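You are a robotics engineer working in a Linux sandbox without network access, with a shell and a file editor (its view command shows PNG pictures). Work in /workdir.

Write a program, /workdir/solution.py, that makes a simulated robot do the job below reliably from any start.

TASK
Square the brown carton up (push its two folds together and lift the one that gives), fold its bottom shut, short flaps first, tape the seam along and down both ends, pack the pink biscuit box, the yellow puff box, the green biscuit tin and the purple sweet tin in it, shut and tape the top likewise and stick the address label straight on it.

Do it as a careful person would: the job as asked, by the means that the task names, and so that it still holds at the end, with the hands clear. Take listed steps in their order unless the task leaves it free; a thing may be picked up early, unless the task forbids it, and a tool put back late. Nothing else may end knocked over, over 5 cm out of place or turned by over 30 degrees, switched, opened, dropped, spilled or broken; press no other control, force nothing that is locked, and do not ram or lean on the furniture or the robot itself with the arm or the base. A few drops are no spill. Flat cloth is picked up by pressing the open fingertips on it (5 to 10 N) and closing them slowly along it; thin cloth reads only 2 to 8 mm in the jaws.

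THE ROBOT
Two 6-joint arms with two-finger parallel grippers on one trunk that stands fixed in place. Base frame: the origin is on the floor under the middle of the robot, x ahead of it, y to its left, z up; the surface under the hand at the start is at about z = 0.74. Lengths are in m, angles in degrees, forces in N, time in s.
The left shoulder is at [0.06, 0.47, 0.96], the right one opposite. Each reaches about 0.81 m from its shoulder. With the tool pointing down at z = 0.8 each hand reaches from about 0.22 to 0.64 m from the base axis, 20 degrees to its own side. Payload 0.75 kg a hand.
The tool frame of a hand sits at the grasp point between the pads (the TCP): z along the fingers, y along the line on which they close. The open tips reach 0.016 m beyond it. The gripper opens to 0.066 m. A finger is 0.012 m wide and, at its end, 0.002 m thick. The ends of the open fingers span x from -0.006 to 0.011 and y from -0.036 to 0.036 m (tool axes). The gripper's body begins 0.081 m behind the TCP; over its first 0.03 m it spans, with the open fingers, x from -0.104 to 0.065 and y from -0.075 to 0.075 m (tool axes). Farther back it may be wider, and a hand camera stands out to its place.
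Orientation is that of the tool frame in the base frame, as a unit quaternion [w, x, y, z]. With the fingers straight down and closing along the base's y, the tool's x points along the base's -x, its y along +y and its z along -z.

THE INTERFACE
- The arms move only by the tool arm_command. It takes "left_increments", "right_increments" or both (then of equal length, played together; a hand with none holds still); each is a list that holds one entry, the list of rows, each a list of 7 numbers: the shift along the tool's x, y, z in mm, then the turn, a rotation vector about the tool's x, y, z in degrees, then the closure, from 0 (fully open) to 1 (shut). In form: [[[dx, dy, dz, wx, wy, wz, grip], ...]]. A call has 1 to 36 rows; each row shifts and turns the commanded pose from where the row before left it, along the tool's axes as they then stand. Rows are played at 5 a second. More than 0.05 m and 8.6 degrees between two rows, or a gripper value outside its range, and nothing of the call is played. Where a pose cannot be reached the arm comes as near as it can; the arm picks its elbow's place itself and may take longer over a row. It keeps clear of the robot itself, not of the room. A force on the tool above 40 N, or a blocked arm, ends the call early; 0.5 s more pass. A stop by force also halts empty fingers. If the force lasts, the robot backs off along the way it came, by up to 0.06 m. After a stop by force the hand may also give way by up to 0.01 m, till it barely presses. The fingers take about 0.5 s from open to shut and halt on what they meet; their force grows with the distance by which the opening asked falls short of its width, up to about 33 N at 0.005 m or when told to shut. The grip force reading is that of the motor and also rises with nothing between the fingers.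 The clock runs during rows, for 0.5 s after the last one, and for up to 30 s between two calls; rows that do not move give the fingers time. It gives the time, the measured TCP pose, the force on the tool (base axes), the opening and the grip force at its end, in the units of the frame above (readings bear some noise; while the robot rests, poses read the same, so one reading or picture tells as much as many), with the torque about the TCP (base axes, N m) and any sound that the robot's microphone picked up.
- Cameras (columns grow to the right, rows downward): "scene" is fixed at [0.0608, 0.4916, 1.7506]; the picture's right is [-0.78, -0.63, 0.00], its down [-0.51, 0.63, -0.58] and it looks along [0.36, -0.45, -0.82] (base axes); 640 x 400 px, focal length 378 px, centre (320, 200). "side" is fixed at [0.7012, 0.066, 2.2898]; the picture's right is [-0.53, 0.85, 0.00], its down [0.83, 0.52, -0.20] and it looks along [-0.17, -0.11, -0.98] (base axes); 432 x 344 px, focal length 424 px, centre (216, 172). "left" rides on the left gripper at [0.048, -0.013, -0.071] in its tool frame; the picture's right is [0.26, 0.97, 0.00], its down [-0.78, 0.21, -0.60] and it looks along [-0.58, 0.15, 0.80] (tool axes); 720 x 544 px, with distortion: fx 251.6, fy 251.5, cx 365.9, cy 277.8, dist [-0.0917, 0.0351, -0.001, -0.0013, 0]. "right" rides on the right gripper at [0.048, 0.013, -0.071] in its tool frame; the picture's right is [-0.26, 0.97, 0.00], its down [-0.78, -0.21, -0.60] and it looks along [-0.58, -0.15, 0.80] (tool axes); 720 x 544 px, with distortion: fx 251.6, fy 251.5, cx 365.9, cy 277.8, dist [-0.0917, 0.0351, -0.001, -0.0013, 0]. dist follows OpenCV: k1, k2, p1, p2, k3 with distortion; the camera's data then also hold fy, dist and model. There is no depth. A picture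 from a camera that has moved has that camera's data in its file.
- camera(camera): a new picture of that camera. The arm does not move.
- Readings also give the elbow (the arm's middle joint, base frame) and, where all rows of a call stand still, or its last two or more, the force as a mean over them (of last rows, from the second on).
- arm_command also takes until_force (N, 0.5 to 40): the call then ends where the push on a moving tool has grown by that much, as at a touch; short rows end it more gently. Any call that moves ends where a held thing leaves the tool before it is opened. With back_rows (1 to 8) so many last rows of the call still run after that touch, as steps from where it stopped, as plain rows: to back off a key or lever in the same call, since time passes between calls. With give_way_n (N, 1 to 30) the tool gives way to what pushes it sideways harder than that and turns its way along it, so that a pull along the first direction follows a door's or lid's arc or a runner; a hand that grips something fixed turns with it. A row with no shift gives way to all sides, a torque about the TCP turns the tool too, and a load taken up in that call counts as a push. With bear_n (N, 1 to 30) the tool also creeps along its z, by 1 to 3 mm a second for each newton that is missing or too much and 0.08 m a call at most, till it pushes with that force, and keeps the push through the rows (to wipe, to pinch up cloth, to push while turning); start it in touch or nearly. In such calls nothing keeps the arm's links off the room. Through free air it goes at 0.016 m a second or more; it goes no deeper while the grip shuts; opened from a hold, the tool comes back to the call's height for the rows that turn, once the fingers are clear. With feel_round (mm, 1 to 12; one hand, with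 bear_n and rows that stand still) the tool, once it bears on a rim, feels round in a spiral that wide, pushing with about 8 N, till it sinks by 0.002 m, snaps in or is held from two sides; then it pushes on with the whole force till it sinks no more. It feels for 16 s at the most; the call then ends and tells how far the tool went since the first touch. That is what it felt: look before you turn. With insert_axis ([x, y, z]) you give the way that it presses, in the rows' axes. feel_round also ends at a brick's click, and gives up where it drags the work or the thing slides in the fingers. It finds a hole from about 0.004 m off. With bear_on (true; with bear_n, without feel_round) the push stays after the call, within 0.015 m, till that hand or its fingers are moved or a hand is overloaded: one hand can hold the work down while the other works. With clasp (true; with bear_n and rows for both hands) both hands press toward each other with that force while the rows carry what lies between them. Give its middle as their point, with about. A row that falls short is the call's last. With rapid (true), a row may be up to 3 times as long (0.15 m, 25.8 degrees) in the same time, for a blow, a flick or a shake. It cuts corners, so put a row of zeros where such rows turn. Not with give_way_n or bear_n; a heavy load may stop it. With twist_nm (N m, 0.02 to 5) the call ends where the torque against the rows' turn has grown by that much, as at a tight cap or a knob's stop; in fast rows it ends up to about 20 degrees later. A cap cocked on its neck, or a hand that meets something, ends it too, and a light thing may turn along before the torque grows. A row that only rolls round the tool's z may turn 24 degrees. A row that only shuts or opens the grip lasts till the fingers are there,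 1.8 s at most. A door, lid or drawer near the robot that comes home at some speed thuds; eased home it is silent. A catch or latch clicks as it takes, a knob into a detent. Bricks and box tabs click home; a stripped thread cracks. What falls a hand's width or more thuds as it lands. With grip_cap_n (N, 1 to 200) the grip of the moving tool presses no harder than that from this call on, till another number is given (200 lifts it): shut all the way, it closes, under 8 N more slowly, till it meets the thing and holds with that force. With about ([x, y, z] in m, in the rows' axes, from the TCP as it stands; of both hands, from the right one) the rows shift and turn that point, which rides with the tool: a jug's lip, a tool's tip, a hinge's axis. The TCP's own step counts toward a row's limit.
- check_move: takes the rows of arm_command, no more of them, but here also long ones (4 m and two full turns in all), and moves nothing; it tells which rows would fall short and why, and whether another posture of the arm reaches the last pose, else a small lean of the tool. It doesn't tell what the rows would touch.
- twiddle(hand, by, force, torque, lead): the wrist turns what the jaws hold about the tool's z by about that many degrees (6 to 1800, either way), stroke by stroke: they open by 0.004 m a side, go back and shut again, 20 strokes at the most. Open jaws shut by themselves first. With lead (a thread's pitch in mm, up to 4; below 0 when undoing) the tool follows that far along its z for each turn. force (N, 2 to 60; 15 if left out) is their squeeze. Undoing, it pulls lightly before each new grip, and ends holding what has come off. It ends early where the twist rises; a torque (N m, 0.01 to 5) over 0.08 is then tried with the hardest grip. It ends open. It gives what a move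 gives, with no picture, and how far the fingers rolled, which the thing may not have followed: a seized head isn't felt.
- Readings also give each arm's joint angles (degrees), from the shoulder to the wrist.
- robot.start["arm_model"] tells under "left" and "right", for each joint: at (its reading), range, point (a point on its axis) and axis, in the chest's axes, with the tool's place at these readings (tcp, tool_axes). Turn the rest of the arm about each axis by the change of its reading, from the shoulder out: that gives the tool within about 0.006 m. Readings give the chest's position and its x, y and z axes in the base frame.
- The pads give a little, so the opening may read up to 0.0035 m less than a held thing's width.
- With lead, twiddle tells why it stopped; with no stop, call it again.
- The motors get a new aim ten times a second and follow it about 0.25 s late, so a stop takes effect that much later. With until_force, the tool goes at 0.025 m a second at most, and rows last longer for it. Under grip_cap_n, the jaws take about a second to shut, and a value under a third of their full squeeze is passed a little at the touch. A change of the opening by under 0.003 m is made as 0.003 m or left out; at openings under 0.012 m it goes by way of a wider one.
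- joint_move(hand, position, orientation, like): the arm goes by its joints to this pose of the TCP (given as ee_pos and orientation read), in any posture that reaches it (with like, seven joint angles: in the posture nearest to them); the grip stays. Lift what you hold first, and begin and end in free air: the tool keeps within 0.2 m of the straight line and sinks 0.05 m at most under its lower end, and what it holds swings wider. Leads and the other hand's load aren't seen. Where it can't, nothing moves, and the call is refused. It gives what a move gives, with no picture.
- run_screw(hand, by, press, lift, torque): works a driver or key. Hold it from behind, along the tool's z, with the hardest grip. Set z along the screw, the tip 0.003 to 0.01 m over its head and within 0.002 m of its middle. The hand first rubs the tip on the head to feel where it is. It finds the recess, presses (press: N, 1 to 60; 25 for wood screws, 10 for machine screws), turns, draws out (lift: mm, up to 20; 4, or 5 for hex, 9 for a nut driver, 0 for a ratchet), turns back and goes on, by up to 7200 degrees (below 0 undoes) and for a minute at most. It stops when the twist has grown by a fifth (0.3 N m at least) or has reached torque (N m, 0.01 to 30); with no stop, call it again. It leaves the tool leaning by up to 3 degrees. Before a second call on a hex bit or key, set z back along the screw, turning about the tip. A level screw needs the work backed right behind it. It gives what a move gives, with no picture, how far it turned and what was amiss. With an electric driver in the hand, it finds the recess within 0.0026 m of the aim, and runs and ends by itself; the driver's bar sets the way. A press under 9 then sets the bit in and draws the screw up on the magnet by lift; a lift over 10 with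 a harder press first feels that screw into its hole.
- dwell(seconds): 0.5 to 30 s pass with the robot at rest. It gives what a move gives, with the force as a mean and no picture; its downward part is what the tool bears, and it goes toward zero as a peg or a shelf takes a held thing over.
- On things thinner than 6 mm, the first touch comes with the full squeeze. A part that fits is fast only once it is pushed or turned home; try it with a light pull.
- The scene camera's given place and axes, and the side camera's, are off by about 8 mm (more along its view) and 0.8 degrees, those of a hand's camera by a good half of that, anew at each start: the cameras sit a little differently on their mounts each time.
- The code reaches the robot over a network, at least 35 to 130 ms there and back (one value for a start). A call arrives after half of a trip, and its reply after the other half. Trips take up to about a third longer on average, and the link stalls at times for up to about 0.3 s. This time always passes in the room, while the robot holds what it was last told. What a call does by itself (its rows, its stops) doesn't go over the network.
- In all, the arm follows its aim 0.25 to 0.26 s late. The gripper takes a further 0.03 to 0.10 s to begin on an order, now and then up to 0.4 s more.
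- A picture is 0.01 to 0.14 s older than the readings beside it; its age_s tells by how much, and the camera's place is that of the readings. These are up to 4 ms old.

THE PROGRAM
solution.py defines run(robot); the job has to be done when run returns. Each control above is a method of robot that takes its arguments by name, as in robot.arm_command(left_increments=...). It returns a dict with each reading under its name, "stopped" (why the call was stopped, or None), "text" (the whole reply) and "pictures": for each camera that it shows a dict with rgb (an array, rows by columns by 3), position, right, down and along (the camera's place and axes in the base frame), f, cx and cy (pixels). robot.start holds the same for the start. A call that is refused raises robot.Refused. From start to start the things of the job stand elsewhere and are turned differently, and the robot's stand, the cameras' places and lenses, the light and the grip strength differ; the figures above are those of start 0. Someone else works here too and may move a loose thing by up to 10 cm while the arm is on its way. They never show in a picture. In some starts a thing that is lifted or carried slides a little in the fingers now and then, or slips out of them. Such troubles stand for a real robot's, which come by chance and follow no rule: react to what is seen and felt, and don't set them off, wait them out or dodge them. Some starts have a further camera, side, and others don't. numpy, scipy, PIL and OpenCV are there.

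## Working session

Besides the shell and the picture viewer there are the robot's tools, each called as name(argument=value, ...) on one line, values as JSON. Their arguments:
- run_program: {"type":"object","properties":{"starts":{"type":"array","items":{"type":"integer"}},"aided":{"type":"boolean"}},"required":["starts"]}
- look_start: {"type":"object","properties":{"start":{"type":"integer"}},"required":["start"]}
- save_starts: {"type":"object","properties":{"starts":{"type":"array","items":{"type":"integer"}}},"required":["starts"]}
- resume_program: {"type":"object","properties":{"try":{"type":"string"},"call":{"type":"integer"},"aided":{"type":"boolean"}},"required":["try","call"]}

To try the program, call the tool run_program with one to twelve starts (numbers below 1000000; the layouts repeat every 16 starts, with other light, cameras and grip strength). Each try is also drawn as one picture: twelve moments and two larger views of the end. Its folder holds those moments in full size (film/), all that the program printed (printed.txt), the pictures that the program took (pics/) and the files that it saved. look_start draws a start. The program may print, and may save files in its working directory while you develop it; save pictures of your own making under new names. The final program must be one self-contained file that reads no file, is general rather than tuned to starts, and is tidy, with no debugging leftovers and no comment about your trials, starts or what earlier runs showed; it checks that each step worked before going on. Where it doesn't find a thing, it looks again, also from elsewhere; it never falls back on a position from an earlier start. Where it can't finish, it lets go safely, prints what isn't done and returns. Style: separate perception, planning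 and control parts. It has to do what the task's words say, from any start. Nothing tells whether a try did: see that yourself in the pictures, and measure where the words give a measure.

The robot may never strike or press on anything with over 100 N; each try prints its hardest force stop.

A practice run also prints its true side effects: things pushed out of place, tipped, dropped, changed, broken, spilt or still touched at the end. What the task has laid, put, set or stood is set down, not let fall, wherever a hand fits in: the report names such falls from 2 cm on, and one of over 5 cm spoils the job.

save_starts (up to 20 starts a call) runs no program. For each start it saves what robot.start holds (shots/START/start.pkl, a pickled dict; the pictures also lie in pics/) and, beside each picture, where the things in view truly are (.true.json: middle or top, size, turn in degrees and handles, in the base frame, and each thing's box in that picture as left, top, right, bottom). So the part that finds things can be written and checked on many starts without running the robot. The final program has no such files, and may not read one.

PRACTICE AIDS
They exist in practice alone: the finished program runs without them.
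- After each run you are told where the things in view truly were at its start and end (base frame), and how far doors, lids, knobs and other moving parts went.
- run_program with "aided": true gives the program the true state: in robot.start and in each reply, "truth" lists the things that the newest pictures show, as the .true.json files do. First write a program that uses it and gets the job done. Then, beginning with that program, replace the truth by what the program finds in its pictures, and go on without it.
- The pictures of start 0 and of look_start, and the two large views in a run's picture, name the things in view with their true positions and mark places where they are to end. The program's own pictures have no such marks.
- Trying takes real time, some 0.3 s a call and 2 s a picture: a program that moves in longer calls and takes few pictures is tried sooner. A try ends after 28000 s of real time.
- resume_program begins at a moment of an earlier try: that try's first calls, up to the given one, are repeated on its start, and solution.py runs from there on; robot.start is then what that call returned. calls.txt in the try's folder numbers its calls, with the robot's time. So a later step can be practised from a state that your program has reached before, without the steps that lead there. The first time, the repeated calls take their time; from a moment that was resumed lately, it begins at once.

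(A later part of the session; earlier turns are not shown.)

```bash
cd /workdir/dev; cat c_control.py
```

```text
# ======================================================================
# Control
# ======================================================================

ROW_TIME, ROW_SHIFT, ROW_TURN, CALL_ROWS = 0.2, 0.042, 7.0, 36
FULL_OPENING = 0.066
JOINT_GIVE = np.array([0.9, 0.14, 0.15, 0.55, 0.55, 1.0])     # degrees per N m
JOINT_PLAY = np.array([0.06, 0.27, 0.27, 0.1, 0.17, 0.12])    # degrees, from friction
PLAY_PER_TORQUE = np.array([0, 0.06, 0, 0, 0, 0])
NO_LOAD = (0.0, np.zeros(3))
NOTHING = np.zeros((0, 3))
OPEN, SHUT = 0.0, 1.0
FINGERTIP = np.array((0.0025, 0, 0.017))


def closure(opening):
    return float(np.clip(1 - opening / FULL_OPENING, 0, 1))


def camera_mount(hand):
    s = SIDE[hand]
    axes = [[0.256 * s, -0.776, -0.5763], [0.9666, 0.2063 * s, 0.152 * s], [0.001 * s, -0.596, 0.803]]
    return pose((0.048, -0.0133 * s, -0.0707), square_up(np.array(axes)))


class Arm:
    """One arm: its calibration, its last readings and the command that it holds."""

    def __init__(self, hand):
        self.hand = hand
        self.offsets = np.zeros(6)
        self.mount = camera_mount(hand)
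        self.cast = np.zeros(2)
        self.blind = np.False_
        self.read = None
        self.aim = None
        self.command = None
        self.synced = False
        self.lean = np.zeros(6)
        self.grip = OPEN
        self.load = NO_LOAD
        self.held = NOTHING
        self.push = np.zeros(3)
        self.push_point = FINGERTIP
        self.width = FULL_OPENING

    def take_readings(self, reply):
        joints = np.array(reply[self.hand + "_joint angles"], float)[[0, 1, 3, 4, 5, 6]]
        J = jacobian(self.hand, joints)[:3]
        miss = np.array(reply[self.hand + "_ee_pos"]) - forward(self.hand, joints)[:3, 3]
        self.read = joints + np.degrees(J.T @ np.linalg.solve(J @ J.T + 0.01 * np.eye(3), miss))
        self.width = reply[self.hand + "_width"]

    @property
    def joints(self):
        return self.read + self.offsets

    @property
    def pose(self):
        return forward(self.hand, self.joints)

    @property
    def goal(self):
        return forward(self.hand, self.aim)

    @property
    def outline(self):
        return np.vstack([HAND_OUTLINE, self.held])

    def command_for(self, q, lean):
        """The pose to command so that the soft joints come to rest at q."""
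        torques = gravity_torques(self.hand, q, self.load)
        play = JOINT_PLAY + PLAY_PER_TORQUE * np.abs(torques)
        lever = forward(self.hand, q)[:3, :3] @ self.push_point
        torques = torques - jacobian(self.hand, q).T @ np.r_[self.push, np.cross(lever, self.push)]
        return forward(self.hand, q - self.offsets - JOINT_GIVE * torques + play * lean)

    def joints_along(self, poses):
        q, path = self.aim, []
        for T in poses:
            q = inverse(self.hand, T, q)
            if room_in_joints(q, self.offsets) < 0:
                raise Trouble(f"the {self.hand} hand cannot reach {np.round(T[:3, 3], 3)}")
            path.append(q)
        return path


def row_between(A, B, grip):
    D = inv(A) @ B
    return [*(D[:3, 3] * 1000).tolist(), *turn_of(D[:3, :3]).tolist(), float(grip)]


def rows_needed(A, B, speed):
    """How many rows the step takes at a speed in m/s; turns are slowed in proportion."""
    step = min(ROW_SHIFT, speed * ROW_TIME)
    turn = min(ROW_TURN, 1.5 + 250 * step)
    return max(np.linalg.norm(B[:3, 3] - A[:3, 3]) / step, np.linalg.norm(turn_of(A[:3, :3].T @ B[:3, :3])) / turn)


def joint_rows(hand, route):
    rows = []
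    for start, end in zip(route, route[1:]):
        poses = [forward(hand, q) for q in np.linspace(start, end, 9)]
        count = int(8 * max(rows_needed(A, B, 1.0) for A, B in zip(poses, poses[1:]))) + 1
        rows += list(np.linspace(start, end, count + 1)[1:])
    return rows


class Body:
    """Both arms and the link to the robot."""

    def __init__(self, robot):
        self.robot = robot
        self.arms = {hand: Arm(hand) for hand in SIDE}
        self.obstacles = {}
        self.heard = ""
        self.note(robot.start)

    def note(self, reply):
        self.heard += "".join(line for line in reply.get("text", "").splitlines() if line.startswith("heard"))
        for arm in self.arms.values():
            arm.take_readings(reply)
        return reply

    def other(self, hand):
        return self.arms["left" if hand == "right" else "right"]

    def views(self, *hands):
        self.play({hand: [self.arms[hand].aim] for hand in hands})
        return [View(self.robot.camera(camera=hand)["pictures"][hand], self.arms[hand],
                     [at(self.other(hand).pose, HAND_OUTLINE)]) for hand in hands]

    def place(self, hand, T):
        """Go to a pose by a joint move, after which the commanded pose is known exactly."""
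        arm = self.arms[hand]
        q = inverse(hand, T, arm.joints)
        lean = np.clip((q - arm.joints) / 0.3, -1, 1)
        command = arm.command_for(q, lean)
        x, y, z, w = Rotation.from_matrix(command[:3, :3]).as_quat()
        like = np.insert(q - arm.offsets, 2, 0.0)
        self.note(self.robot.joint_move(hand=hand, position=command[:3, 3].tolist(),
                                        orientation=[w, x, y, z], like=like.tolist()))
        arm.aim, arm.lean, arm.command, arm.synced = q, lean, command, True

    def resync(self, *hands):
        """In free air, renew the commanded pose of hands that were stopped."""
        for hand in hands:
            if not self.arms[hand].synced:
                self.place(hand, self.arms[hand].goal)

    def play(self, paths, grips=None, **options):
        """Play joint paths, one entry a row."""
        count = max(len(path) for path in paths.values())
        steps = {}
        for hand, path in paths.items():
            arm = self.arms[hand]
            grip = (grips or {}).get(hand, arm.grip)
            grip = [grip] * count if np.isscalar(grip) else list(grip) + [grip[-1]] * count
            q, lean, steps[hand] = arm.aim, arm.lean, []
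            for i in range(count):
                ahead = path[min(i, len(path) - 1)]
                lean, q = np.clip(lean + (ahead - q) / 0.15, -1, 1), ahead
                steps[hand].append((q, lean, arm.command_for(q, lean), grip[i]))
        while any(steps.values()):
            steps = self.split_long_rows(steps)
            count = len(next(iter(steps.values())))
            size = int(np.ceil(count / np.ceil(count / CALL_ROWS)))
            stopped, done = self.send({hand: s[:size] for hand, s in steps.items()}, options)
            if stopped and not self.only_card_gave_way(stopped):
                raise Trouble(stopped)
            steps = {hand: s[done:] for hand, s in steps.items()}

    def only_card_gave_way(self, stopped):
        """A flap that folds away between the fingers is reported like a lost load."""
        return "left the tool" in stopped and not any(len(arm.held) for arm in self.arms.values())

    def split_long_rows(self, steps):
        before = {hand: (arm.aim, arm.lean, arm.command, arm.grip) for hand, arm in self.arms.items()}
        result = {hand: [] for hand in steps}
        for row in zip(*steps.values()):
            pairs = {hand: (before[hand], step) for hand, step in zip(steps, row)}
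            parts = int(max(rows_needed(a[2], b[2], 1.0) for a, b in pairs.values()) / 1.17) + 1
            for hand, (a, b) in pairs.items():
                for t in np.arange(1, parts + 1) / parts:
                    result[hand].append((a[0] + (b[0] - a[0]) * t, b[1], blend(a[2], b[2], t), b[3]))
                before[hand] = b
        return result

    def send(self, steps, options):
        rows = {}
        for hand, part in steps.items():
            commands = [self.arms[hand].command] + [step[2] for step in part]
            rows[hand + "_increments"] = [[row_between(A, step[2], step[3]) for A, step in zip(commands, part)]]
        reply = self.note(self.robot.arm_command(**rows, **options))
        stopped = reply["stopped"] or ("out of reach" if "out of reach" in reply["text"] else None)
        done = len(part)
        digits = stopped.split("row ")[1].split()[0].strip(":,;") if "row " in (stopped or "") else ""
        if digits.isdigit():
            done = int(np.clip(int(digits), 1, done))
        for hand, part in steps.items():
            arm = self.arms[hand]
            if stopped:
                self.follow_stop(arm, part, done - 1, stopped)
            else:
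                arm.aim, arm.lean, arm.command, arm.grip = part[-1]
        return stopped, done

    def follow_stop(self, arm, part, row, why):
        """Work out where a stop has left the commanded pose."""
        measured = forward(arm.hand, arm.read)
        arm.grip, arm.lean = part[row][3], part[row][1]
        if "row's line" in why:
            line = [arm.command] + [step[2] for step in part]
            along = [blend(line[row], line[row + 1], t) for t in np.linspace(-2, 1, 61)]
            arm.command = min(along, key=lambda T: np.linalg.norm(T[:3, 3] - measured[:3, 3]))
        else:
            arm.command = arm.command_for(arm.joints, 0) if "left the tool" in why else measured
        arm.aim, arm.synced = arm.joints, False

    def move(self, speed, grips=None, **waypoints):
        """Straight tool moves through waypoints; with both hands the waypoints are passed together."""
        waypoints = {hand: [w] if isinstance(w, np.ndarray) else list(w) for hand, w in waypoints.items()}
        last = {hand: self.arms[hand].goal for hand in waypoints}
        legs = [{hand: w[min(i, len(w) - 1)] for hand, w in waypoints.items()}
                for i in range(max(len(w) for w in waypoints.values()))]
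        ends = [last] + legs
        lengths = [max(1e-6, *(rows_needed(a[h], b[h], speed) for h in a)) for a, b in zip(ends, legs)]
        lengths = [np.ceil(n) if n > 1.5 else n for n in lengths]
        marks = np.r_[0, np.cumsum(lengths)]
        poses = {hand: [] for hand in waypoints}
        for s in np.linspace(0, marks[-1], max(1, int(np.ceil(marks[-1] - 1e-3))) + 1)[1:]:
            i = min(len(legs) - 1, int(np.searchsorted(marks, s) - 1))
            for hand in poses:
                poses[hand].append(blend(ends[i][hand], legs[i][hand], (s - marks[i]) / lengths[i]))
        paths = {hand: self.arms[hand].joints_along(p) for hand, p in poses.items()}
        self.play(paths, grips)

    def swing(self, grips=None, **routes):
        """Free moves through joint waypoints."""
        paths = {hand: joint_rows(hand, [self.arms[hand].aim, *route]) for hand, route in routes.items()}
        self.play(paths, grips)

    def travel(self, grips=None, **targets):
        """Go round all obstacles to joint angles, or to the first of some poses that are to be passed next."""
        self.resync(*targets)
        now = {hand: arm.aim for hand, arm in self.arms.items()}
        routes = {}
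        for hand, target in targets.items():
            arm, other = self.arms[hand], self.other(hand)
            end = posture_for(hand, target, arm.aim, arm.offsets) if isinstance(target, list) else target
            obstacles = [*self.obstacles.values(), Obstacle(forward(other.hand, now[other.hand]), other.outline)]
            routes[hand] = find_route(hand, arm.outline, arm.aim, end, obstacles)
            now[hand] = end
        if len(routes) == 2 and pass_freely({hand: [self.arms[hand].aim, *route] for hand, route in routes.items()}):
            return self.swing(grips, **routes)
        for hand, route in routes.items():
            self.swing(grips, **{hand: route})

    def approach(self, speed, grips=None, **ways):
        """Travel to the first pose of each way and move through the second; the rest only choose the posture."""
        self.travel(grips, **ways)
        self.move(speed, **{hand: way[1] for hand, way in ways.items()})

    def press(self, **forces):
        """Set the force with which hands bear on what they touch in the next moves."""
        for hand, force in forces.items():
            self.arms[hand].push = np.zeros(3) + force

    def hold(self, rows=1, cap=None, **grips):
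        """Stand still and work the fingers."""
        self.play({hand: [self.arms[hand].aim] * rows for hand in grips}, grips, **({"grip_cap_n": cap} if cap else {}))

    def feel_down(self, *hands):
        """Lower hands step by step till they meet a surface. Returns how far each has sunk."""
        start = {hand: self.arms[hand].goal[2, 3] for hand in hands}
        moving = list(hands)
        for _ in range(9):
            before = {hand: self.arms[hand].pose[2, 3] for hand in moving}
            self.move(0.02, **{hand: shifted(self.arms[hand].goal, -0.0025 * Z) for hand in moving})
            moving = [hand for hand in moving if before[hand] - self.arms[hand].pose[2, 3] > 0.0011]
            if not moving:
                return {hand: start[hand] - self.arms[hand].pose[2, 3] for hand in hands}
        raise Trouble("the fingertips meet nothing")
```

```bash
cd /workdir/dev; cat b_zplan.py
```

```text
# ======================================================================
# Planning: free routes
# ======================================================================

PARK = np.array([20, 0, 100, 0, 80, 20.0])
LOW_THINGS = FEEDER_TOP
CLEARANCE = 0.025
HAND_OUTLINE = np.array([(x, side * y, z) for side in (1, -1) for x, y, z in (
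    (0.003, 0.012, 0.017), (0.003, 0.036, 0.017), (0.003, 0.05, -0.035),                                # fingers
    (0.033, 0.075, -0.081), (-0.033, 0.075, -0.081), (0.033, 0.075, -0.103), (-0.033, 0.075, -0.103),   # rail
    (0.065, 0.02, -0.07), (-0.06, 0.02, -0.085), (-0.115, 0.02, -0.089), (-0.115, 0.02, -0.15),         # camera, stalk
    (0.035, 0.035, -0.2), (-0.035, 0.035, -0.2))])                                                      # wrist


class Obstacle:
    """The box, or the upright drum, round some points that are given in a frame."""

    def __init__(self, frame, points, is_drum=False):
        self.into, self.is_drum = inv(frame), is_drum
        low, high = np.min(points, axis=0), np.max(points, axis=0)
        self.centre, self.half = (low + high) / 2, (high - low) / 2

    def distance(self, points):
        local = np.abs(at(self.into, points) - self.centre)
        if self.is_drum:
            local[..., 0], local[..., 1] = np.hypot(local[..., 0], local[..., 1]), 0
        beyond = local - self.half
        return np.min(np.linalg.norm(np.maximum(beyond, 0), axis=-1) + np.minimum(beyond.max(axis=-1), 0), axis=-1)


def posture_for(hand, poses, present, offsets):
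    """Joint angles for the first pose from which the others can be passed with room to spare."""
    def merit(start):
        q, room = start, room_in_joints(start, offsets)
        for A, B in zip(poses, poses[1:]):
            for t in np.linspace(0.125, 1, 8):
                if room > 0:
                    q, before = inverse(hand, blend(A, B, t), q), q
                    room = min(room, room_in_joints(q, offsets), 75 - np.abs(q - before).max() if q is not None else -90)
        return min(room, 10) - np.abs(start - present).sum() / 200, room

    best = max(postures(hand, poses[0]), key=merit, default=None)
    if best is None or merit(best)[1] <= 0:
        raise Trouble(f"the {hand} hand cannot work from {np.round(poses[0][:3, 3], 3)}")
    return best


def outline_along(hand, outline, route, count=8):
    joints = np.vstack([route[:1]] + [np.linspace(a, b, count + 1)[1:] for a, b in zip(route, route[1:])])
    return np.array([at(forward(hand, q), outline) for q in joints])


def find_route(hand, outline, start, end, obstacles):
    """Joint waypoints to an end that keep clear of the low things, the trunk and the obstacles."""
    def intrusion(route):
        points = outline_along(hand, outline, route, 24 // (len(route) - 1))
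        wrist = points[:, np.flatnonzero(HAND_OUTLINE[:, 2] == -HAND_LENGTH)].mean(axis=1)
        gaps = np.array([points[..., 2].min(axis=1) - LOW_THINGS, np.maximum(wrist[:, 0] - 0.17, wrist[:, 2] - 0.93),
                         points[..., 0].min(axis=1) - 0.08] + [obstacle.distance(points) for obstacle in obstacles])
        way = np.r_[0, np.cumsum(np.linalg.norm(np.diff(points[:, 0], axis=0), axis=1))]
        wanted = np.minimum(CLEARANCE, np.minimum(gaps[:, :1] + 0.1 * way, gaps[:, -1:] + 0.1 * (way[-1] - way)) - 0.004)
        return np.sum(np.maximum(wanted - gaps, 0))

    def cost(vias):
        route = np.vstack([start, vias, end])
        inside = intrusion(route) + sum(max(0, 5 - room_in_joints(q)) for q in vias)
        return inside + 1e-4 * np.abs(np.diff(route, axis=0)).max(axis=1).sum(), inside

    if intrusion(np.array([start, end])) == 0:
        return [end]
    chance = np.random.default_rng(0)
    vias = np.linspace(start, end, 4)[1:3]
    least = cost(vias)
    for attempt in range(900):
        spread = np.array([10, 14, 14, 20, 20, 25]) * chance.choice([0.3, 1, 2])
        trial = vias + chance.normal(size=(chance.choice([1, 2]), 6)) * spread * (chance.random((2, 6)) < 0.5)
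        if cost(trial) < least:
            vias, least = trial, cost(trial)
        if least[1] == 0 and attempt > 120:
            break
    if least[1] > 0.02:
        raise Trouble(f"the {hand} hand finds no free way")
    return [*vias, end]


def pass_freely(routes):
    """Whether the hands stay apart however they move along their routes."""
    left, right = (outline_along(hand, HAND_OUTLINE, np.array(routes[hand])).reshape(-1, 3) for hand in SIDE)
    return np.linalg.norm(left[:, None] - right, axis=2).min() > 0.06


# ======================================================================
# Planning: hand poses for the work
# ======================================================================

END_WALL = HALF_LENGTH + CARD
STOP_OPENING, STOP_TILT = 0.005, 23
ROLLER_RADIUS, OPENING_PER_TWIST = 0.011, 0.0003
ROLLER = pose((0.140, -0.051, 0.001), np.c_[(-cosd(55), -sind(55), 0), (0, 0, 1), (cosd(145), sind(145), 0)])
GUN_GRASP = pose((-0.040, -0.018, 0.001), tool(0, 0, 180))
GUN_NOSE = np.array((0.14, -0.051, -0.029))
GUN_LOAD = (0.42, at(inv(GUN_GRASP), (0.02, 0, 0)))
GUN_OUTLINE = np.vstack([block(inv(GUN_GRASP), (0.03, 0.03, 0.056), ROLLER[:3, 3]),
                         *(solid[::3] for solid in gun_shape(inv(GUN_GRASP)))])


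def touch(point, R, contact=(0, 0, 0.017)):
    """The tool pose that has a point of the hand at a point."""
    return pose(np.asarray(point, float) - R @ contact, R)


def aim_tool(z, x):
    y = unit(np.cross(z, x))
    return np.c_[np.cross(y, unit(z)), y, unit(z)]


def raised(T, height):
    return shifted(T, height * Z)


def within_reach(hand, T, reach=0.578):
    """The pose leant about the fingertips toward the shoulder as far as the arm needs."""
    tip = at(T, (0, 0, TIP))
    axis = unit(np.cross(-T[:3, 2], shoulder(hand) - tip))
    for lean in np.arange(0, 60, 0.5):
        leant = about(tip, rot_vec(axis * lean)) @ T
        if np.linalg.norm(at(leant, (0, 0, -HAND_LENGTH)) - shoulder(hand)) < reach:
            break
    return leant


def viewpoint(hand, target, azimuth, tilt, distance):
    """A pose from which the hand's camera sees a target past the fingers, leant further where the reach asks it."""
    R, eye = tool(azimuth, tilt), camera_mount(hand)[:3, 3]
    T = pose(np.asarray(target) - R @ (eye + distance * unit((-0.17, 0, 1))), R)
    axis = unit(np.cross(-T[:3, 2], shoulder(hand) - target))
    for lean in range(0, 60, 2):
        leant = about(target, rot_vec(axis * lean)) @ T
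        if np.linalg.norm(at(leant, (0, 0, -HAND_LENGTH)) - shoulder(hand)) < 0.57:
            break
    return leant


# In the frame Carton.base, while the carton lies on a long wall:

def on_flat_carton(hand):
    return touch((-0.03, 0.14 * SIDE[hand] - HALF_WIDTH, 0.009), tool(0, 0), FINGERTIP)


def at_low_fold(tilt=STOP_TILT, up=0.0):
    """The left fingertips, one on the table and one just above it, as a stop for the fold that stays down."""
    edge = (0.0025, -STOP_OPENING / 2 - 0.002, 0.017)
    return touch((0, END_WALL, (STOP_OPENING + 0.004) * sind(tilt) + up), tool(-90, tilt, -90), edge)


def rising_fold(angle):
    """Where the right fold is once the short walls have risen by an angle."""
    return np.array([0, -HALF_LENGTH - 2 * HALF_WIDTH * cosd(angle), CARD + 2 * HALF_WIDTH * sind(angle)])


def in_rising_fold(angle, opening=0.02):
    """The inner right fingertip between the layers of that fold; the outer one, on the table, gives it its height."""
    return touch(rising_fold(angle), tool(90, 20, 90), (0.0025, opening / 2 + 0.002, 0.017))


def round_rising_fold(angle, up=0.0, opening=0.055, tilt=25):
    """The right hand with one finger beside that fold and one over it."""
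    fold = rising_fold(angle)
    between = np.array([0, cosd(tilt), sind(tilt)])
    face = np.array([0, -sind(angle), -cosd(angle)]) if angle > 90 - tilt else -between
    height = fold[2] + CARD + up - opening / 2 * between[2]
    middle = np.linalg.solve(np.array([X, Z, face]), (0, height, CARD + (fold + opening / 2 * between) @ face))
    return touch(middle, tool(90, tilt, 90), FINGERTIP)


# In the frame Carton.rim:

def pinching_short_flap(hand, shear):
    s = SIDE[hand]
    R = rot_y(-90).T @ tool(0, 58)
    return pose((0, s * HALF_LENGTH, 0), rot_z(-shear / 2)) @ pose((0.005, s * 0.002, 0.0315), R)


def on_flap(angle, radius, off=CARD):
    """How far inward and how far up from its hinge a point on a flap's outer face lies."""
    return radius * sind(angle) - off * cosd(angle), radius * cosd(angle) + off * sind(angle)


def over_short_wall(hand, inward, up):
    """Fingers open along the seam, the inner one at a place counted from the short flap's hinge."""
    s, R = SIDE[hand], tool(0, 15)
    inner = (0.0025, -s * (FULL_OPENING / 2 + 0.001), 0.017)
    return touch((0.022, s * (HALF_LENGTH - inward), up - SHORT_DROP), R, inner)


def on_long_flap(hand, angle, radius=0.052, off=CARD):
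    """Shut fingertips on the outer face of a long flap; the left hand has the far one."""
    s = SIDE[hand]
    inward, up = on_flap(angle, radius, off)
    return touch((s * (HALF_WIDTH - inward), 0.002 * s, up), rot_y(12 * s) @ tool(-90 * s, 32, 90 - 90 * s))


def inside_long_flap(hand, angle, radius=0.055):
    """Shut fingertips on the inner face of a long flap that leans outward by an angle; the right hand has the far one."""
    s = SIDE[hand]
    inward, up = on_flap(-angle, radius, -0.003)
    return touch((-s * (HALF_WIDTH - inward), 0.002 * s, up), rot_y(-10 * (hand == "right")) @ tool(-90 * s, 35, 0))


def astride_seam(up):
    return touch((0, 0.045, up), tool(-90, 42), (0.008, 0, 0.017))


def beside_seam(up):
    return touch((0.058, 0.055, up), aim_tool((-0.55, -0.35, -0.76), -X))


def with_roller(along, up, pitch, lean=0):
    """The hand's pose for a place of the gun's roller over the seam; a lean about the seam raises the wrist."""
    return pose((0, along, up), rot_y(lean) @ rot_z(90) @ rot_y(pitch)) @ inv(ROLLER) @ GUN_GRASP


def on_end_wall(hand, height, rise, roll, swing=0.0, off=0.0):
    """Shut fingertips on an end wall, the hand rising from them at an angle and rolled about the wall's normal."""
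    s = SIDE[hand]
    R = rot_z(swing) @ rot_x(s * rise) @ rot_y(roll) @ tool(-90 * s, 90)
    return touch((0, s * (END_WALL + off + 0.002), height), R, FINGERTIP)


def laying_label(along, up, across=-0.031):
    return touch((across, along, up), tool(90, 62, 90), FINGERTIP)


def on_label(along, up, across=-0.031):
    return touch((across, along, up), tool(-90, 35), (0.008, 0, 0.017))


# In the frames of the other things:

def pinching_label(along, up, tilt=55):
    return touch((along, 0, up), tool(0, tilt, 90), FINGERTIP)


def gripping_goods(name):
    return touch((0, 0, -0.016), tool(0, 12 * (name != TINS[1])), FINGERTIP)


def place_in_carton(name):
    """Where a thing's top is to end, in the frame Carton.rim: boxes side by side, and a tin on each."""
    side = 1 if name in (BOXES[0], TINS[0]) else -1
    floor = 0.005 - 2 * HALF_HEIGHT
    if name in BOXES:
        return pose((side * 0.032, 0, floor + BOX_SIZE[2] + 0.006), rot_y(-11 * side) @ rot_z(-90))
    return pose((side * 0.032, 0, floor + BOX_SIZE[2] + TIN_SIZE[2] + 0.005), rot_x(-5))


def gun_raising(lying):
    """Hand poses that stand the gun up while its nose stays on the table."""
    nose = at(lying, GUN_NOSE)
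    upright = pose(nose, rot_z(heading(lying[:3, 0]) / 2 + 145)) @ inv(ROLLER)
    poses = []
    for t in np.linspace(0.1, 1, 13):
        R = blend(lying, upright, t)[:3, :3]
        poses.append(touch(nose + Z * 0.013 * np.sqrt(max(0, 1 - R[2, 2] ** 2)), R, GUN_NOSE) @ GUN_GRASP)
    return poses


def gun_grasp(gun, offsets):
    """The grasp of the lying gun's handle, leant as little as the wrist allows, and a pose above it."""
    for lean in range(6, 14):
        grasp = gun @ pose(GUN_GRASP[:3, 3], rot_x(lean) @ GUN_GRASP[:3, :3])
        if any(room_in_joints(flipped, offsets) > 3 for flipped in postures("right", grasp)[1:]):
            break
    return grasp, gun @ pose(GUN_GRASP[:3, 3], rot_x(lean + 6) @ GUN_GRASP[:3, :3]) @ pose(-0.13 * Z)


def roomiest(places, hand_poses, things):
    """The first place at which hands keep well clear of the things on the table, or else the clearest."""
    here = np.eye(4)
    handle, roll = gun_shape(here)
    obstacles = [Obstacle(things[GUN], handle), Obstacle(things[GUN], roll, True),
                 Obstacle(things[LABEL], [(-0.057, -0.06, -0.075), (0.086, 0.06, 0)]),
                 *(Obstacle(things[name], box_shape(here)[0]) for name in BOXES),
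                 *(Obstacle(things[name], tin_shape(here)[0], True) for name in TINS)]
    half_shut = HAND_OUTLINE * np.where(HAND_OUTLINE[:, 2:] > -0.04, (1, 0.55, 1), 1)
    points = np.vstack([at(T, half_shut) for T in hand_poses])
    return max(places, key=lambda place: min(0.018, *(o.distance(at(place, points)) for o in obstacles)))
```

```bash
cd /workdir/dev; cat b_vision.py
```

```text
# ======================================================================
# Perception
# ======================================================================

BOXES, TINS = ("pink biscuit box", "yellow puff box"), ("green biscuit tin", "purple sweet tin")
GUN, LABEL = "tape gun", "address label"
CARD, FLAP, HALF_LENGTH, HALF_WIDTH, HALF_HEIGHT, SHORT_DROP = 0.0035, 0.075, 0.11, 0.075, 0.048, 0.004
BOX_SIZE, TIN_SIZE, BOARD = (0.09, 0.052, 0.036), (0.056, 0.056, 0.037), 0.008
LABEL_SIZE, FEEDER_TOP = (0.114, 0.076, 0.0004), TABLE + 0.075
GUN_MIDDLE = TABLE + 0.029
TABLE_TINT = np.array([-0.22, -0.2])      # log(red / green) and log(blue / green) in white light
FLAT = 88.0                               # shear of the flat carton
WORK_AREA = np.array([(0.1, -0.7), (0.85, 0.7)])
CALIBRATION_SPREAD = (0.7, 1, 1, 2.5, 2.5, 2.5, 3, 3, 5, 0.4, 0.4, 0.4)     # joints (degrees), mount (mm, degrees)
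CORNERS = np.array([(x, y, z) for x in (-1, 1) for y in (-1, 1) for z in (-1, 1)], float)
RING = np.array([(cosd(a), sind(a), z) for z in (-1, 1) for a in range(0, 360, 15)])


def ramp(value, width):
    return np.clip(value / width, -1, 1)


class View:
    """A hand camera's picture, freed of distortion, with the joint readings that place it."""

    def __init__(self, picture, arm, in_the_way=()):
        self.arm, self.read, self.in_the_way = arm, arm.read.copy(), in_the_way
        self.focal = np.array([picture["f"], picture["fy"]])
        self.centre = np.array([picture["cx"], picture["cy"]])
        lens = np.c_[np.r_[np.diag(self.focal), [[0, 0]]], np.r_[self.centre, 1]]
        rgb = cv2.undistort(np.ascontiguousarray(picture["rgb"]), lens, np.asarray(picture["dist"], float))
        rgb = cv2.GaussianBlur(rgb.astype(np.float32), (0, 0), 0.8) + 6
        self.light = rgb.mean(axis=2)
        self.raw_tint = np.log(rgb[..., ::2] / rgb[..., 1:2])

    @property
    def pose(self):
        return forward(self.arm.hand, self.read + self.arm.offsets) @ self.arm.mount

    @property
    def tint(self):
        unclipped = np.clip((258 - self.light[..., None]) / 25, 0, 1)
        return np.moveaxis(self.raw_tint - unclipped * self.arm.cast.astype(np.float32), 2, 0)

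    @property
    def hidden(self):
        ahead = [solid[at(inv(self.pose), solid)[:, 2] > 0.04] for solid in self.in_the_way]
        hulls = [cv2.convexHull(np.float32(self.project(solid)))[:, 0] for solid in ahead if len(solid)]
        return (paint(hulls, self.light.shape) > 0) | self.arm.blind

    @property
    def lit(self):
        return np.clip((self.light - 24) / 22, 0, 1) * ~self.hidden

    def project(self, points, camera=None):
        camera = self.pose if camera is None else camera
        local = (points - camera[:3, 3]) @ camera[:3, :3]
        return self.centre + self.focal * local[..., :2] / np.maximum(local[..., 2:], 0.02)

    def at_height(self, pixel, z):
        ray = self.pose[:3, :3] @ np.r_[(pixel - self.centre) / self.focal, 1]
        return self.pose[:3, 3] + ray * (z - self.pose[2, 3]) / min(ray[2], -0.05)


def sample(image, pixels):
    return map_coordinates(image, [pixels[..., 1], pixels[..., 0]], order=1)


def learn_camera(arm, views):
    """A camera's colour cast from the table's green, and the part of its picture that the fingers hide."""
    tints = np.vstack([view.raw_tint[::6, ::6][view.light[::6, ::6] > 80] for view in views])
    table = TABLE_TINT
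    for width in (0.2, 0.15, 0.1, 0.07, 0.07):
        table = np.median(tints[np.linalg.norm(tints - table, axis=1) < width], axis=0)
    arm.cast = table - TABLE_TINT
    dark = np.percentile([view.light for view in views], 65, axis=0) < 50
    arm.blind = cv2.dilate(cv2.morphologyEx(dark.astype(np.uint8), cv2.MORPH_OPEN, np.ones((5, 5))), np.ones((9, 9))) > 0


# Colour evidence: +1 on the thing, -1 on its surroundings, 0 where the picture doesn't tell.

def brown(view):
    red, blue = view.tint
    return ramp(np.minimum(red + 0.01, -0.1 - blue), 0.12) * view.lit


def pink(view):
    red, blue = view.tint
    return ramp(np.minimum(red - 0.02, np.minimum(blue + 0.08 + 0.35 * red, 0.9 * red + 0.05 - blue)), 0.08) * view.lit


def yellow(view):
    red, blue = view.tint
    return ramp(np.minimum(np.minimum(red + 0.1, -0.06 - blue), 3 * (0.02 - 0.3 * blue - red)), 0.1) * view.lit


def blue_or_orange(view):
    red, blue = view.tint
    return ramp(np.maximum(np.minimum(blue - 0.1, -0.2 - red), np.minimum(red + 0.03, -0.08 - blue)), 0.12) * view.lit


def white(view):
    red, blue = view.tint
    bright = view.light / np.percentile(view.light, 99.5) - 0.68
    return ramp(np.minimum(bright, np.minimum(red + 0.14, blue + 0.22)), 0.08) * ~view.hidden


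def glare(view):
    red, blue = view.tint
    bright = view.light / np.percentile(view.light, 99.5) - 0.8
    return ramp(np.minimum(bright, np.minimum(0.12 - np.abs(red - 0.03), 0.2 - np.abs(blue))), 0.06) * ~view.hidden


def block(T, size, centre=(0, 0, 0)):
    return at(T, CORNERS * size / 2 + centre)


def drum(T, size, centre=(0, 0, 0)):
    return at(T, RING * size / 2 + centre)


# Shapes, as convex solids. The goods and the label have their frame in the middle of their top.

def box_shape(T):
    return [block(T, BOX_SIZE, (0, 0, -BOX_SIZE[2] / 2))]


def tin_shape(T):
    return [drum(T, TIN_SIZE, (0, 0, -TIN_SIZE[2] / 2))]


def label_shape(T):
    return [block(T, LABEL_SIZE)]


def gun_shape(T):
    return [block(T, (0.15, 0.022, 0.023), (-0.079, -0.0175, 0)), drum(T, (0.11, 0.11, 0.047), (0.0367, 0.009, 0.002))]


class Carton:
    """The carton's place, its shear, and the angles of its upper flaps: near, far, left and right."""

    def __init__(self, stance, x, y, yaw, shear, flaps=(0, 0, 0, 0)):
        self.stance, self.x, self.y, self.yaw, self.shear = stance, x, y, yaw, shear
        self.flaps = np.array(flaps, float)

    @staticmethod
    def lying_on(base, shear):
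        x, y, _ = at(base, -HALF_WIDTH * sind(shear) * Y)
        return Carton("lying", x, y, heading(base[:3, 0]), shear)

    @staticmethod
    def standing(stance, place, flaps):
        return Carton(stance, *place[:2, 3], heading(place[:3, 0]), 0.0, flaps)

    def with_flaps(self, *flaps):
        return self.like(np.r_[self.numbers[:4], flaps])

    @property
    def numbers(self):
        return np.r_[self.x, self.y, self.yaw, self.shear, self.flaps]

    def like(self, numbers):
        return Carton(self.stance, *numbers[:4], numbers[4:8])

    @property
    def middle(self):
        """Frame in the middle of the walls: y along the long ones, z toward the upper opening."""
        if self.stance == "lying":
            return pose((self.x, self.y, TABLE + CARD + HALF_WIDTH * cosd(self.shear)), rot_z(self.yaw) @ rot_y(-90))
        legs = FLAP + 0.001 if self.stance == "bottom up" else 0.0025
        return flat_pose(self.x, self.y, self.yaw, TABLE + legs + HALF_HEIGHT)

    @property
    def base(self):
        """Frame on the table, in the middle of the wall that the carton lies on."""
        return flat_pose(self.x, self.y, self.yaw) @ pose(HALF_WIDTH * sind(self.shear) * Y)

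    @property
    def rim(self):
        """Frame in the middle of the upper opening, level with the hinges of the long flaps."""
        return self.middle @ pose(HALF_HEIGHT * Z)

    def solids(self):
        across = np.array([cosd(self.shear), -sind(self.shear), 0])
        outward = np.array([-X, X, np.cross(Z, across), np.cross(across, Z)])
        along = np.array([Y, Y, across, across])
        centres = np.array([-HALF_WIDTH * across, HALF_WIDTH * across, HALF_LENGTH * Y, -HALF_LENGTH * Y])
        centres = centres + outward * CARD / 2
        length = np.repeat([HALF_LENGTH, HALF_WIDTH], 2)[:, None]
        height = np.repeat([HALF_HEIGHT, HALF_HEIGHT - SHORT_DROP], 2)[:, None]
        panels = [(centres, along * length, outward * CARD / 2, height * Z)]
        for end, angles in ((1, self.flaps[:, None]), (-1, np.full((4, 1), 90.0 * (self.stance == "upright")))):
            way, face = end * cosd(angles) * Z - sind(angles) * outward, end * sind(angles) * Z + cosd(angles) * outward
            panels.append((centres + end * height * Z + way * FLAP / 2, along * (length - 0.003), face * CARD / 2,
                           way * FLAP / 2))
        centre, *halves = (np.vstack(part) for part in zip(*panels))
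        return list(at(self.middle, centre[:, None] + CORNERS @ np.stack(halves, axis=1)))


def paint(hulls, shape, scale=1.0):
    mask = np.zeros(shape, np.uint8)
    for hull in hulls:
        cv2.fillConvexPoly(mask, np.int32(np.clip(hull * scale, -2000, 2000) * 16), 1, shift=4)
    return mask


def hulls_of(view, solids, camera=None):
    """The picture's pixels of all corners, and for each solid the numbers of the corners on its outline."""
    pixels = view.project(np.vstack(solids), camera)
    starts = np.cumsum([0] + [len(solid) for solid in solids])
    return pixels, [a + cv2.convexHull(np.float32(pixels[a:b]), returnPoints=False)[:, 0]
                    for a, b in zip(starts, starts[1:])]


class Outline:
    """Points along a model's outline in a view, each matched with the nearest edge of the evidence."""

    def __init__(self, view, evidence, solids, camera, reach):
        pixels, hulls = hulls_of(view, solids, camera)
        first, second = np.concatenate(hulls), np.concatenate([np.roll(hull, -1) for hull in hulls])
        side = pixels[second] - pixels[first]
        length = np.linalg.norm(side, axis=1)
        counts = np.where(length > 3, np.minimum(np.ceil(length / 6), 80), 0).astype(int)
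        edge = np.repeat(np.arange(len(first)), counts)
        share = np.concatenate([(np.arange(n) + 0.5) / max(n, 1) for n in counts])[:, None]
        point = pixels[first[edge]] + share * side[edge]
        normal = side[edge, ::-1] * (1, -1) / length[edge, None]
        inside = np.all((point > 8) & (point < np.array(evidence.shape[::-1]) - 8), axis=1)
        free = inside & (sample(paint([pixels[h] for h in hulls], evidence.shape), point + 2 * normal) == 0)
        edge, share, point, normal = edge[free], share[free], point[free], normal[free]

        steps = np.arange(-reach - 4, reach + 5)
        profile = sample(evidence, point[:, None] + steps[:, None] * normal[:, None])
        count = 2 * reach + 2
        window = [profile[:, k:k + count] for k in range(8)]
        crossing = (window[3] > 0) & (window[4] <= 0) & (sum(window[:3]) > 1.0) & (sum(window[5:]) < -1.0)
        offset = steps[3:3 + count] + window[3] / np.maximum(window[3] - window[4], 1e-6)
        nearest = np.where(crossing, np.abs(offset), np.inf).argmin(axis=1)[:, None]
        found, offset = (np.take_along_axis(a, nearest, 1)[:, 0] for a in (crossing, offset))
        self.agree = int(np.sum(found & (np.abs(offset) < 2.5)))
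        self.clash = int(np.sum(~(found & (np.abs(offset) < 2.5))
                                & ((profile[:, reach] < -0.6) | (profile[:, reach + 8] > 0.6))))
        self.first, self.second = first[edge[found]], second[edge[found]]
        self.share, self.normal = share[found], normal[found]
        self.target = point[found] + offset[found, None] * self.normal

    def misses(self, pixels):
        point = pixels[self.first] * (1 - self.share) + pixels[self.second] * self.share
        return np.sum((point - self.target) * self.normal, axis=1)


def fit_outline(views, evidence, shape, start, spread, cameras=None, reaches=(24, 14, 8, 4, 3), prior=None):
    """The numbers that lay a shape's outline on the edges seen, and how many points agree and clash."""
    start, spread = np.asarray(start, float), np.asarray(spread, float)
    prior = start if prior is None else prior
    free = np.flatnonzero(spread)
    fixed_cameras = [view.pose for view in views]
    cameras = cameras or (lambda numbers: fixed_cameras)

    def numbers_of(steps):
        return prior + np.bincount(free, steps * spread[free], len(start))

    def outlines_of(numbers, reach):
        return [Outline(view, image, shape(numbers), camera, reach)
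                for view, image, camera in zip(views, evidence, cameras(numbers))]

    def misses(steps):
        numbers = numbers_of(steps)
        corners = np.vstack(shape(numbers))
        return np.concatenate([outline.misses(view.project(corners, camera))
                               for outline, view, camera in zip(outlines, views, cameras(numbers))])

    steps = (start - prior)[free] / spread[free]
    for reach in reaches:
        outlines, noise = outlines_of(numbers_of(steps), reach), max(1.0, reach / 5)
        for _ in range(3):
            miss = misses(steps)
            slope = np.array([misses(steps + 0.01 * e) - miss for e in np.eye(len(free))]) / 0.01
            weighted = slope / (noise ** 2 + miss ** 2) / 8
            steps = steps - np.linalg.solve(weighted @ slope.T + np.eye(len(free)), weighted @ miss + steps)
    outlines = outlines_of(numbers_of(steps), 4)
    return numbers_of(steps), sum(o.agree for o in outlines), sum(o.clash for o in outlines)


def best_overlap(views, evidence, shape, candidates, steps):
    """The best of some candidates by how much of the evidence they cover, improved by a pattern search."""
    small = [cv2.resize(image, None, fx=0.25, fy=0.25, interpolation=cv2.INTER_AREA) for image in evidence]
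    cameras = [view.pose for view in views]

    def overlap(numbers):
        solids, total = shape(numbers), 0.0
        for view, image, camera in zip(views, small, cameras):
            pixels, hulls = hulls_of(view, solids, camera)
            total += float(np.vdot(image, paint([pixels[h] - 1.5 for h in hulls], image.shape, 0.25)))
        return total

    score, best = max(((overlap(c), np.asarray(c, float)) for c in candidates), key=lambda pair: pair[0])
    for scale in (1.0, 0.5, 0.25):
        for _ in range(12):
            before = score
            for step in (sign * scale * row for row in np.diag(steps) if row.any() for sign in (1, -1)):
                trial = overlap(best + step)
                if trial > score:
                    score, best = trial, best + step
            if score == before:
                break
    return best


def blobs(view, evidence, z, count=3):
    """Where the largest patches of evidence lie on the table, if they are at a height z."""
    mask = cv2.morphologyEx(np.uint8(evidence > 0.3), cv2.MORPH_OPEN, np.ones((3, 3)))
    _, _, stats, centres = cv2.connectedComponentsWithStats(cv2.morphologyEx(mask, cv2.MORPH_CLOSE, np.ones((7, 7))))
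    places = [view.at_height(centres[k], z)[:2] for k in 1 + np.argsort(-stats[1:, 4]) if stats[k, 4] > 60]
    return [p for p in places if np.all((p > WORK_AREA[0]) & (p < WORK_AREA[1]))][:count]


def fits_well(agree, clash, least=40):
    return agree >= least and clash <= 0.35 * agree


def calibrate(views):
    """Find both arms' joint offsets and camera mounts from views of the flat carton, and return that carton."""
    arms = list(dict.fromkeys(view.arm for view in views))
    for arm in arms:
        learn_camera(arm, [view for view in views if view.arm is arm])
    evidence = [brown(view) for view in views]
    flat = Carton("lying", 0, 0, 0, FLAT)

    def shape(numbers):
        return flat.like(numbers).solids()

    def cameras(numbers):
        errors = dict(zip(arms, numbers[8:].reshape(-1, 12)))
        mounts = {arm: camera_mount(arm.hand) @ small_pose(errors[arm][6:]) for arm in arms}
        return [forward(v.arm.hand, v.read + errors[v.arm][:6]) @ mounts[v.arm] for v in views]

    places = [p for view, image in zip(views, evidence) for p in blobs(view, image, TABLE, 1)]
    if not places:
        return None
    candidates = [(*np.median(places, axis=0), yaw, *flat.numbers[3:]) for yaw in range(-90, 90, 15)]
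    rough = best_overlap(views, evidence, shape, candidates, (0.02, 0.02, 6, 0, 0, 0, 0, 0))
    numbers, agree, clash = fit_outline(
        views, evidence, shape, np.r_[rough, np.zeros(12 * len(arms))],
        np.r_[0.04, 0.04, 8, np.zeros(5), np.tile(CALIBRATION_SPREAD, len(arms))], cameras, (50, 36, 24, 14, 8, 6, 4, 3))
    if not fits_well(agree, 2 * clash, 30 * len(views)):
        return None
    for arm, errors in zip(arms, numbers[8:].reshape(-1, 12)):
        arm.offsets, arm.mount = errors[:6], camera_mount(arm.hand) @ small_pose(errors[6:])
    return flat.like(numbers)


def find_carton(views, guesses, spread):
    """The carton as whichever guess fits the views best once it is adjusted within a spread, or None."""
    evidence, found = [brown(view) for view in views], []
    for guess in guesses:
        def shape(numbers):
            return guess.like(numbers).solids()

        shifts = [np.r_[x, y, np.zeros(6)] for x in (0, -0.06, 0.06) for y in (0, -0.06, 0.06)]
        steps = np.r_[0.016, 0.016, 6, spread[0] / 2, np.zeros(4)]
        rough = best_overlap(views, evidence, shape, guess.numbers + np.array(shifts), steps)
        for start in (guess.numbers, rough):
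            numbers, agree, clash = fit_outline(views, evidence, shape, start, np.r_[0.03, 0.03, 10, spread])
            found.append((agree - clash, agree, clash, guess.like(numbers)))
    _, agree, clash, carton = max(found, key=lambda entry: entry[0])
    return carton if fits_well(agree, clash, 50 * len(views)) else None


def find_shape(view, colour, shape_at, height, period, expected=None, glossy=False):
    """The frame of a thing that lies flat with that frame at a known height, or None."""
    def shape(numbers):
        return shape_at(flat_pose(*numbers, height))

    own = colour(view)
    evidence, found = [np.maximum(own, glare(view)) if glossy else own], []
    starts = [best_overlap([view], evidence, shape, [(*place, yaw) for yaw in range(-period // 2, period // 2, 15)],
                           (0.012, 0.012, 8)) for place in blobs(view, own, height, 4)]
    if expected is not None:
        starts.append((*expected[:2, 3], heading(expected[:3, 0])))
    for start in starts:
        numbers, agree, clash = fit_outline([view], evidence, shape, start, (0.01, 0.01, 8), reaches=(20, 12, 8, 4, 3))
        pixels, hulls = hulls_of(view, shape(numbers))
        if fits_well(agree, clash, 25) and np.mean(own[paint([pixels[h] for h in hulls], own.shape) > 0] > 0.3) > 0.2:
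            found.append((agree - 2 * clash, *numbers))
    if not found:
        return None
    _, x, y, yaw = max(found)
    return flat_pose(x, y, wrap(yaw, period), height)


def from_above(view, image, frame, half, step):
    """An image of a view as it lies on the plane of a frame; x grows with the rows and y with the columns."""
    axes = [np.arange(-h, h + step / 2, step) for h in half]
    grid = np.stack([*np.meshgrid(*axes, indexing="ij"), np.zeros([len(axis) for axis in axes])], axis=-1)
    pixels = np.float32(view.project(at(frame, grid)))
    return cv2.remap(np.float32(image), pixels[..., 0], pixels[..., 1], cv2.INTER_LINEAR)


def find_tin(view, purple, height):
    """The frame of the purple or the green tin, found by the golden rim of its lid, or None."""
    red, blue = view.tint
    middle = pose(view.at_height(view.centre * (1, 0.6), height))
    gold, lid = (from_above(view, image * view.lit, middle, (0.25, 0.25), 0.001) for image in (red - blue, blue))
    ridge = np.clip(cv2.morphologyEx(gold, cv2.MORPH_TOPHAT, np.ones((7, 7))) / 0.25, 0, 1)
    radius = np.hypot(*np.mgrid[-36:37, -36:37])
    rim, around, inside = (np.float32(m / m.sum()) for m in (abs(radius - 26.5) < 1.2, abs(radius - 33) < 2, radius < 20))
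    score = cv2.filter2D(ridge, -1, rim - around) * ((cv2.filter2D(lid, -1, inside) > 0) == purple)
    best = np.unravel_index(score.argmax(), score.shape)
    return shifted(middle, np.r_[np.array(best) / 1000 - 0.25, 0]) if score[best] > 0.42 else None


def find_thing(view, name, expected=None, floor=TABLE + BOARD):
    if name in BOXES:
        colour = pink if "pink" in name else yellow
        return find_shape(view, colour, box_shape, floor + BOX_SIZE[2], 180, expected, glossy=True)
    if name in TINS:
        return find_tin(view, "purple" in name, floor + TIN_SIZE[2])
    if name == GUN:
        return find_shape(view, blue_or_orange, gun_shape, GUN_MIDDLE, 360, expected)
    return find_shape(view, white, label_shape, FEEDER_TOP, 180, expected)


def tape_cover(view, face, half):
    """For each 2 mm along a strip on a face: 1 if tape lies on it, 0 if it is bare, and nan if it can't be told."""
    red, blue = view.tint
    gold, lit, light = (from_above(view, image, face, (0.06, half), 0.002) for image in (red - blue, view.lit, view.light))
    card = np.r_[0:10, 51:61]
    strip = slice(27, 34)
    clear = (lit[strip].min(axis=0) > 0.5) & (light[strip].max(axis=0) < 235) & (lit[card].mean(axis=0) > 0.3)
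    richer = gold[strip].min(axis=0) - np.sum(gold[card] * lit[card], axis=0) / (lit[card].sum(axis=0) + 1e-6)
    return np.where(clear, richer > 0.12, np.nan)
```

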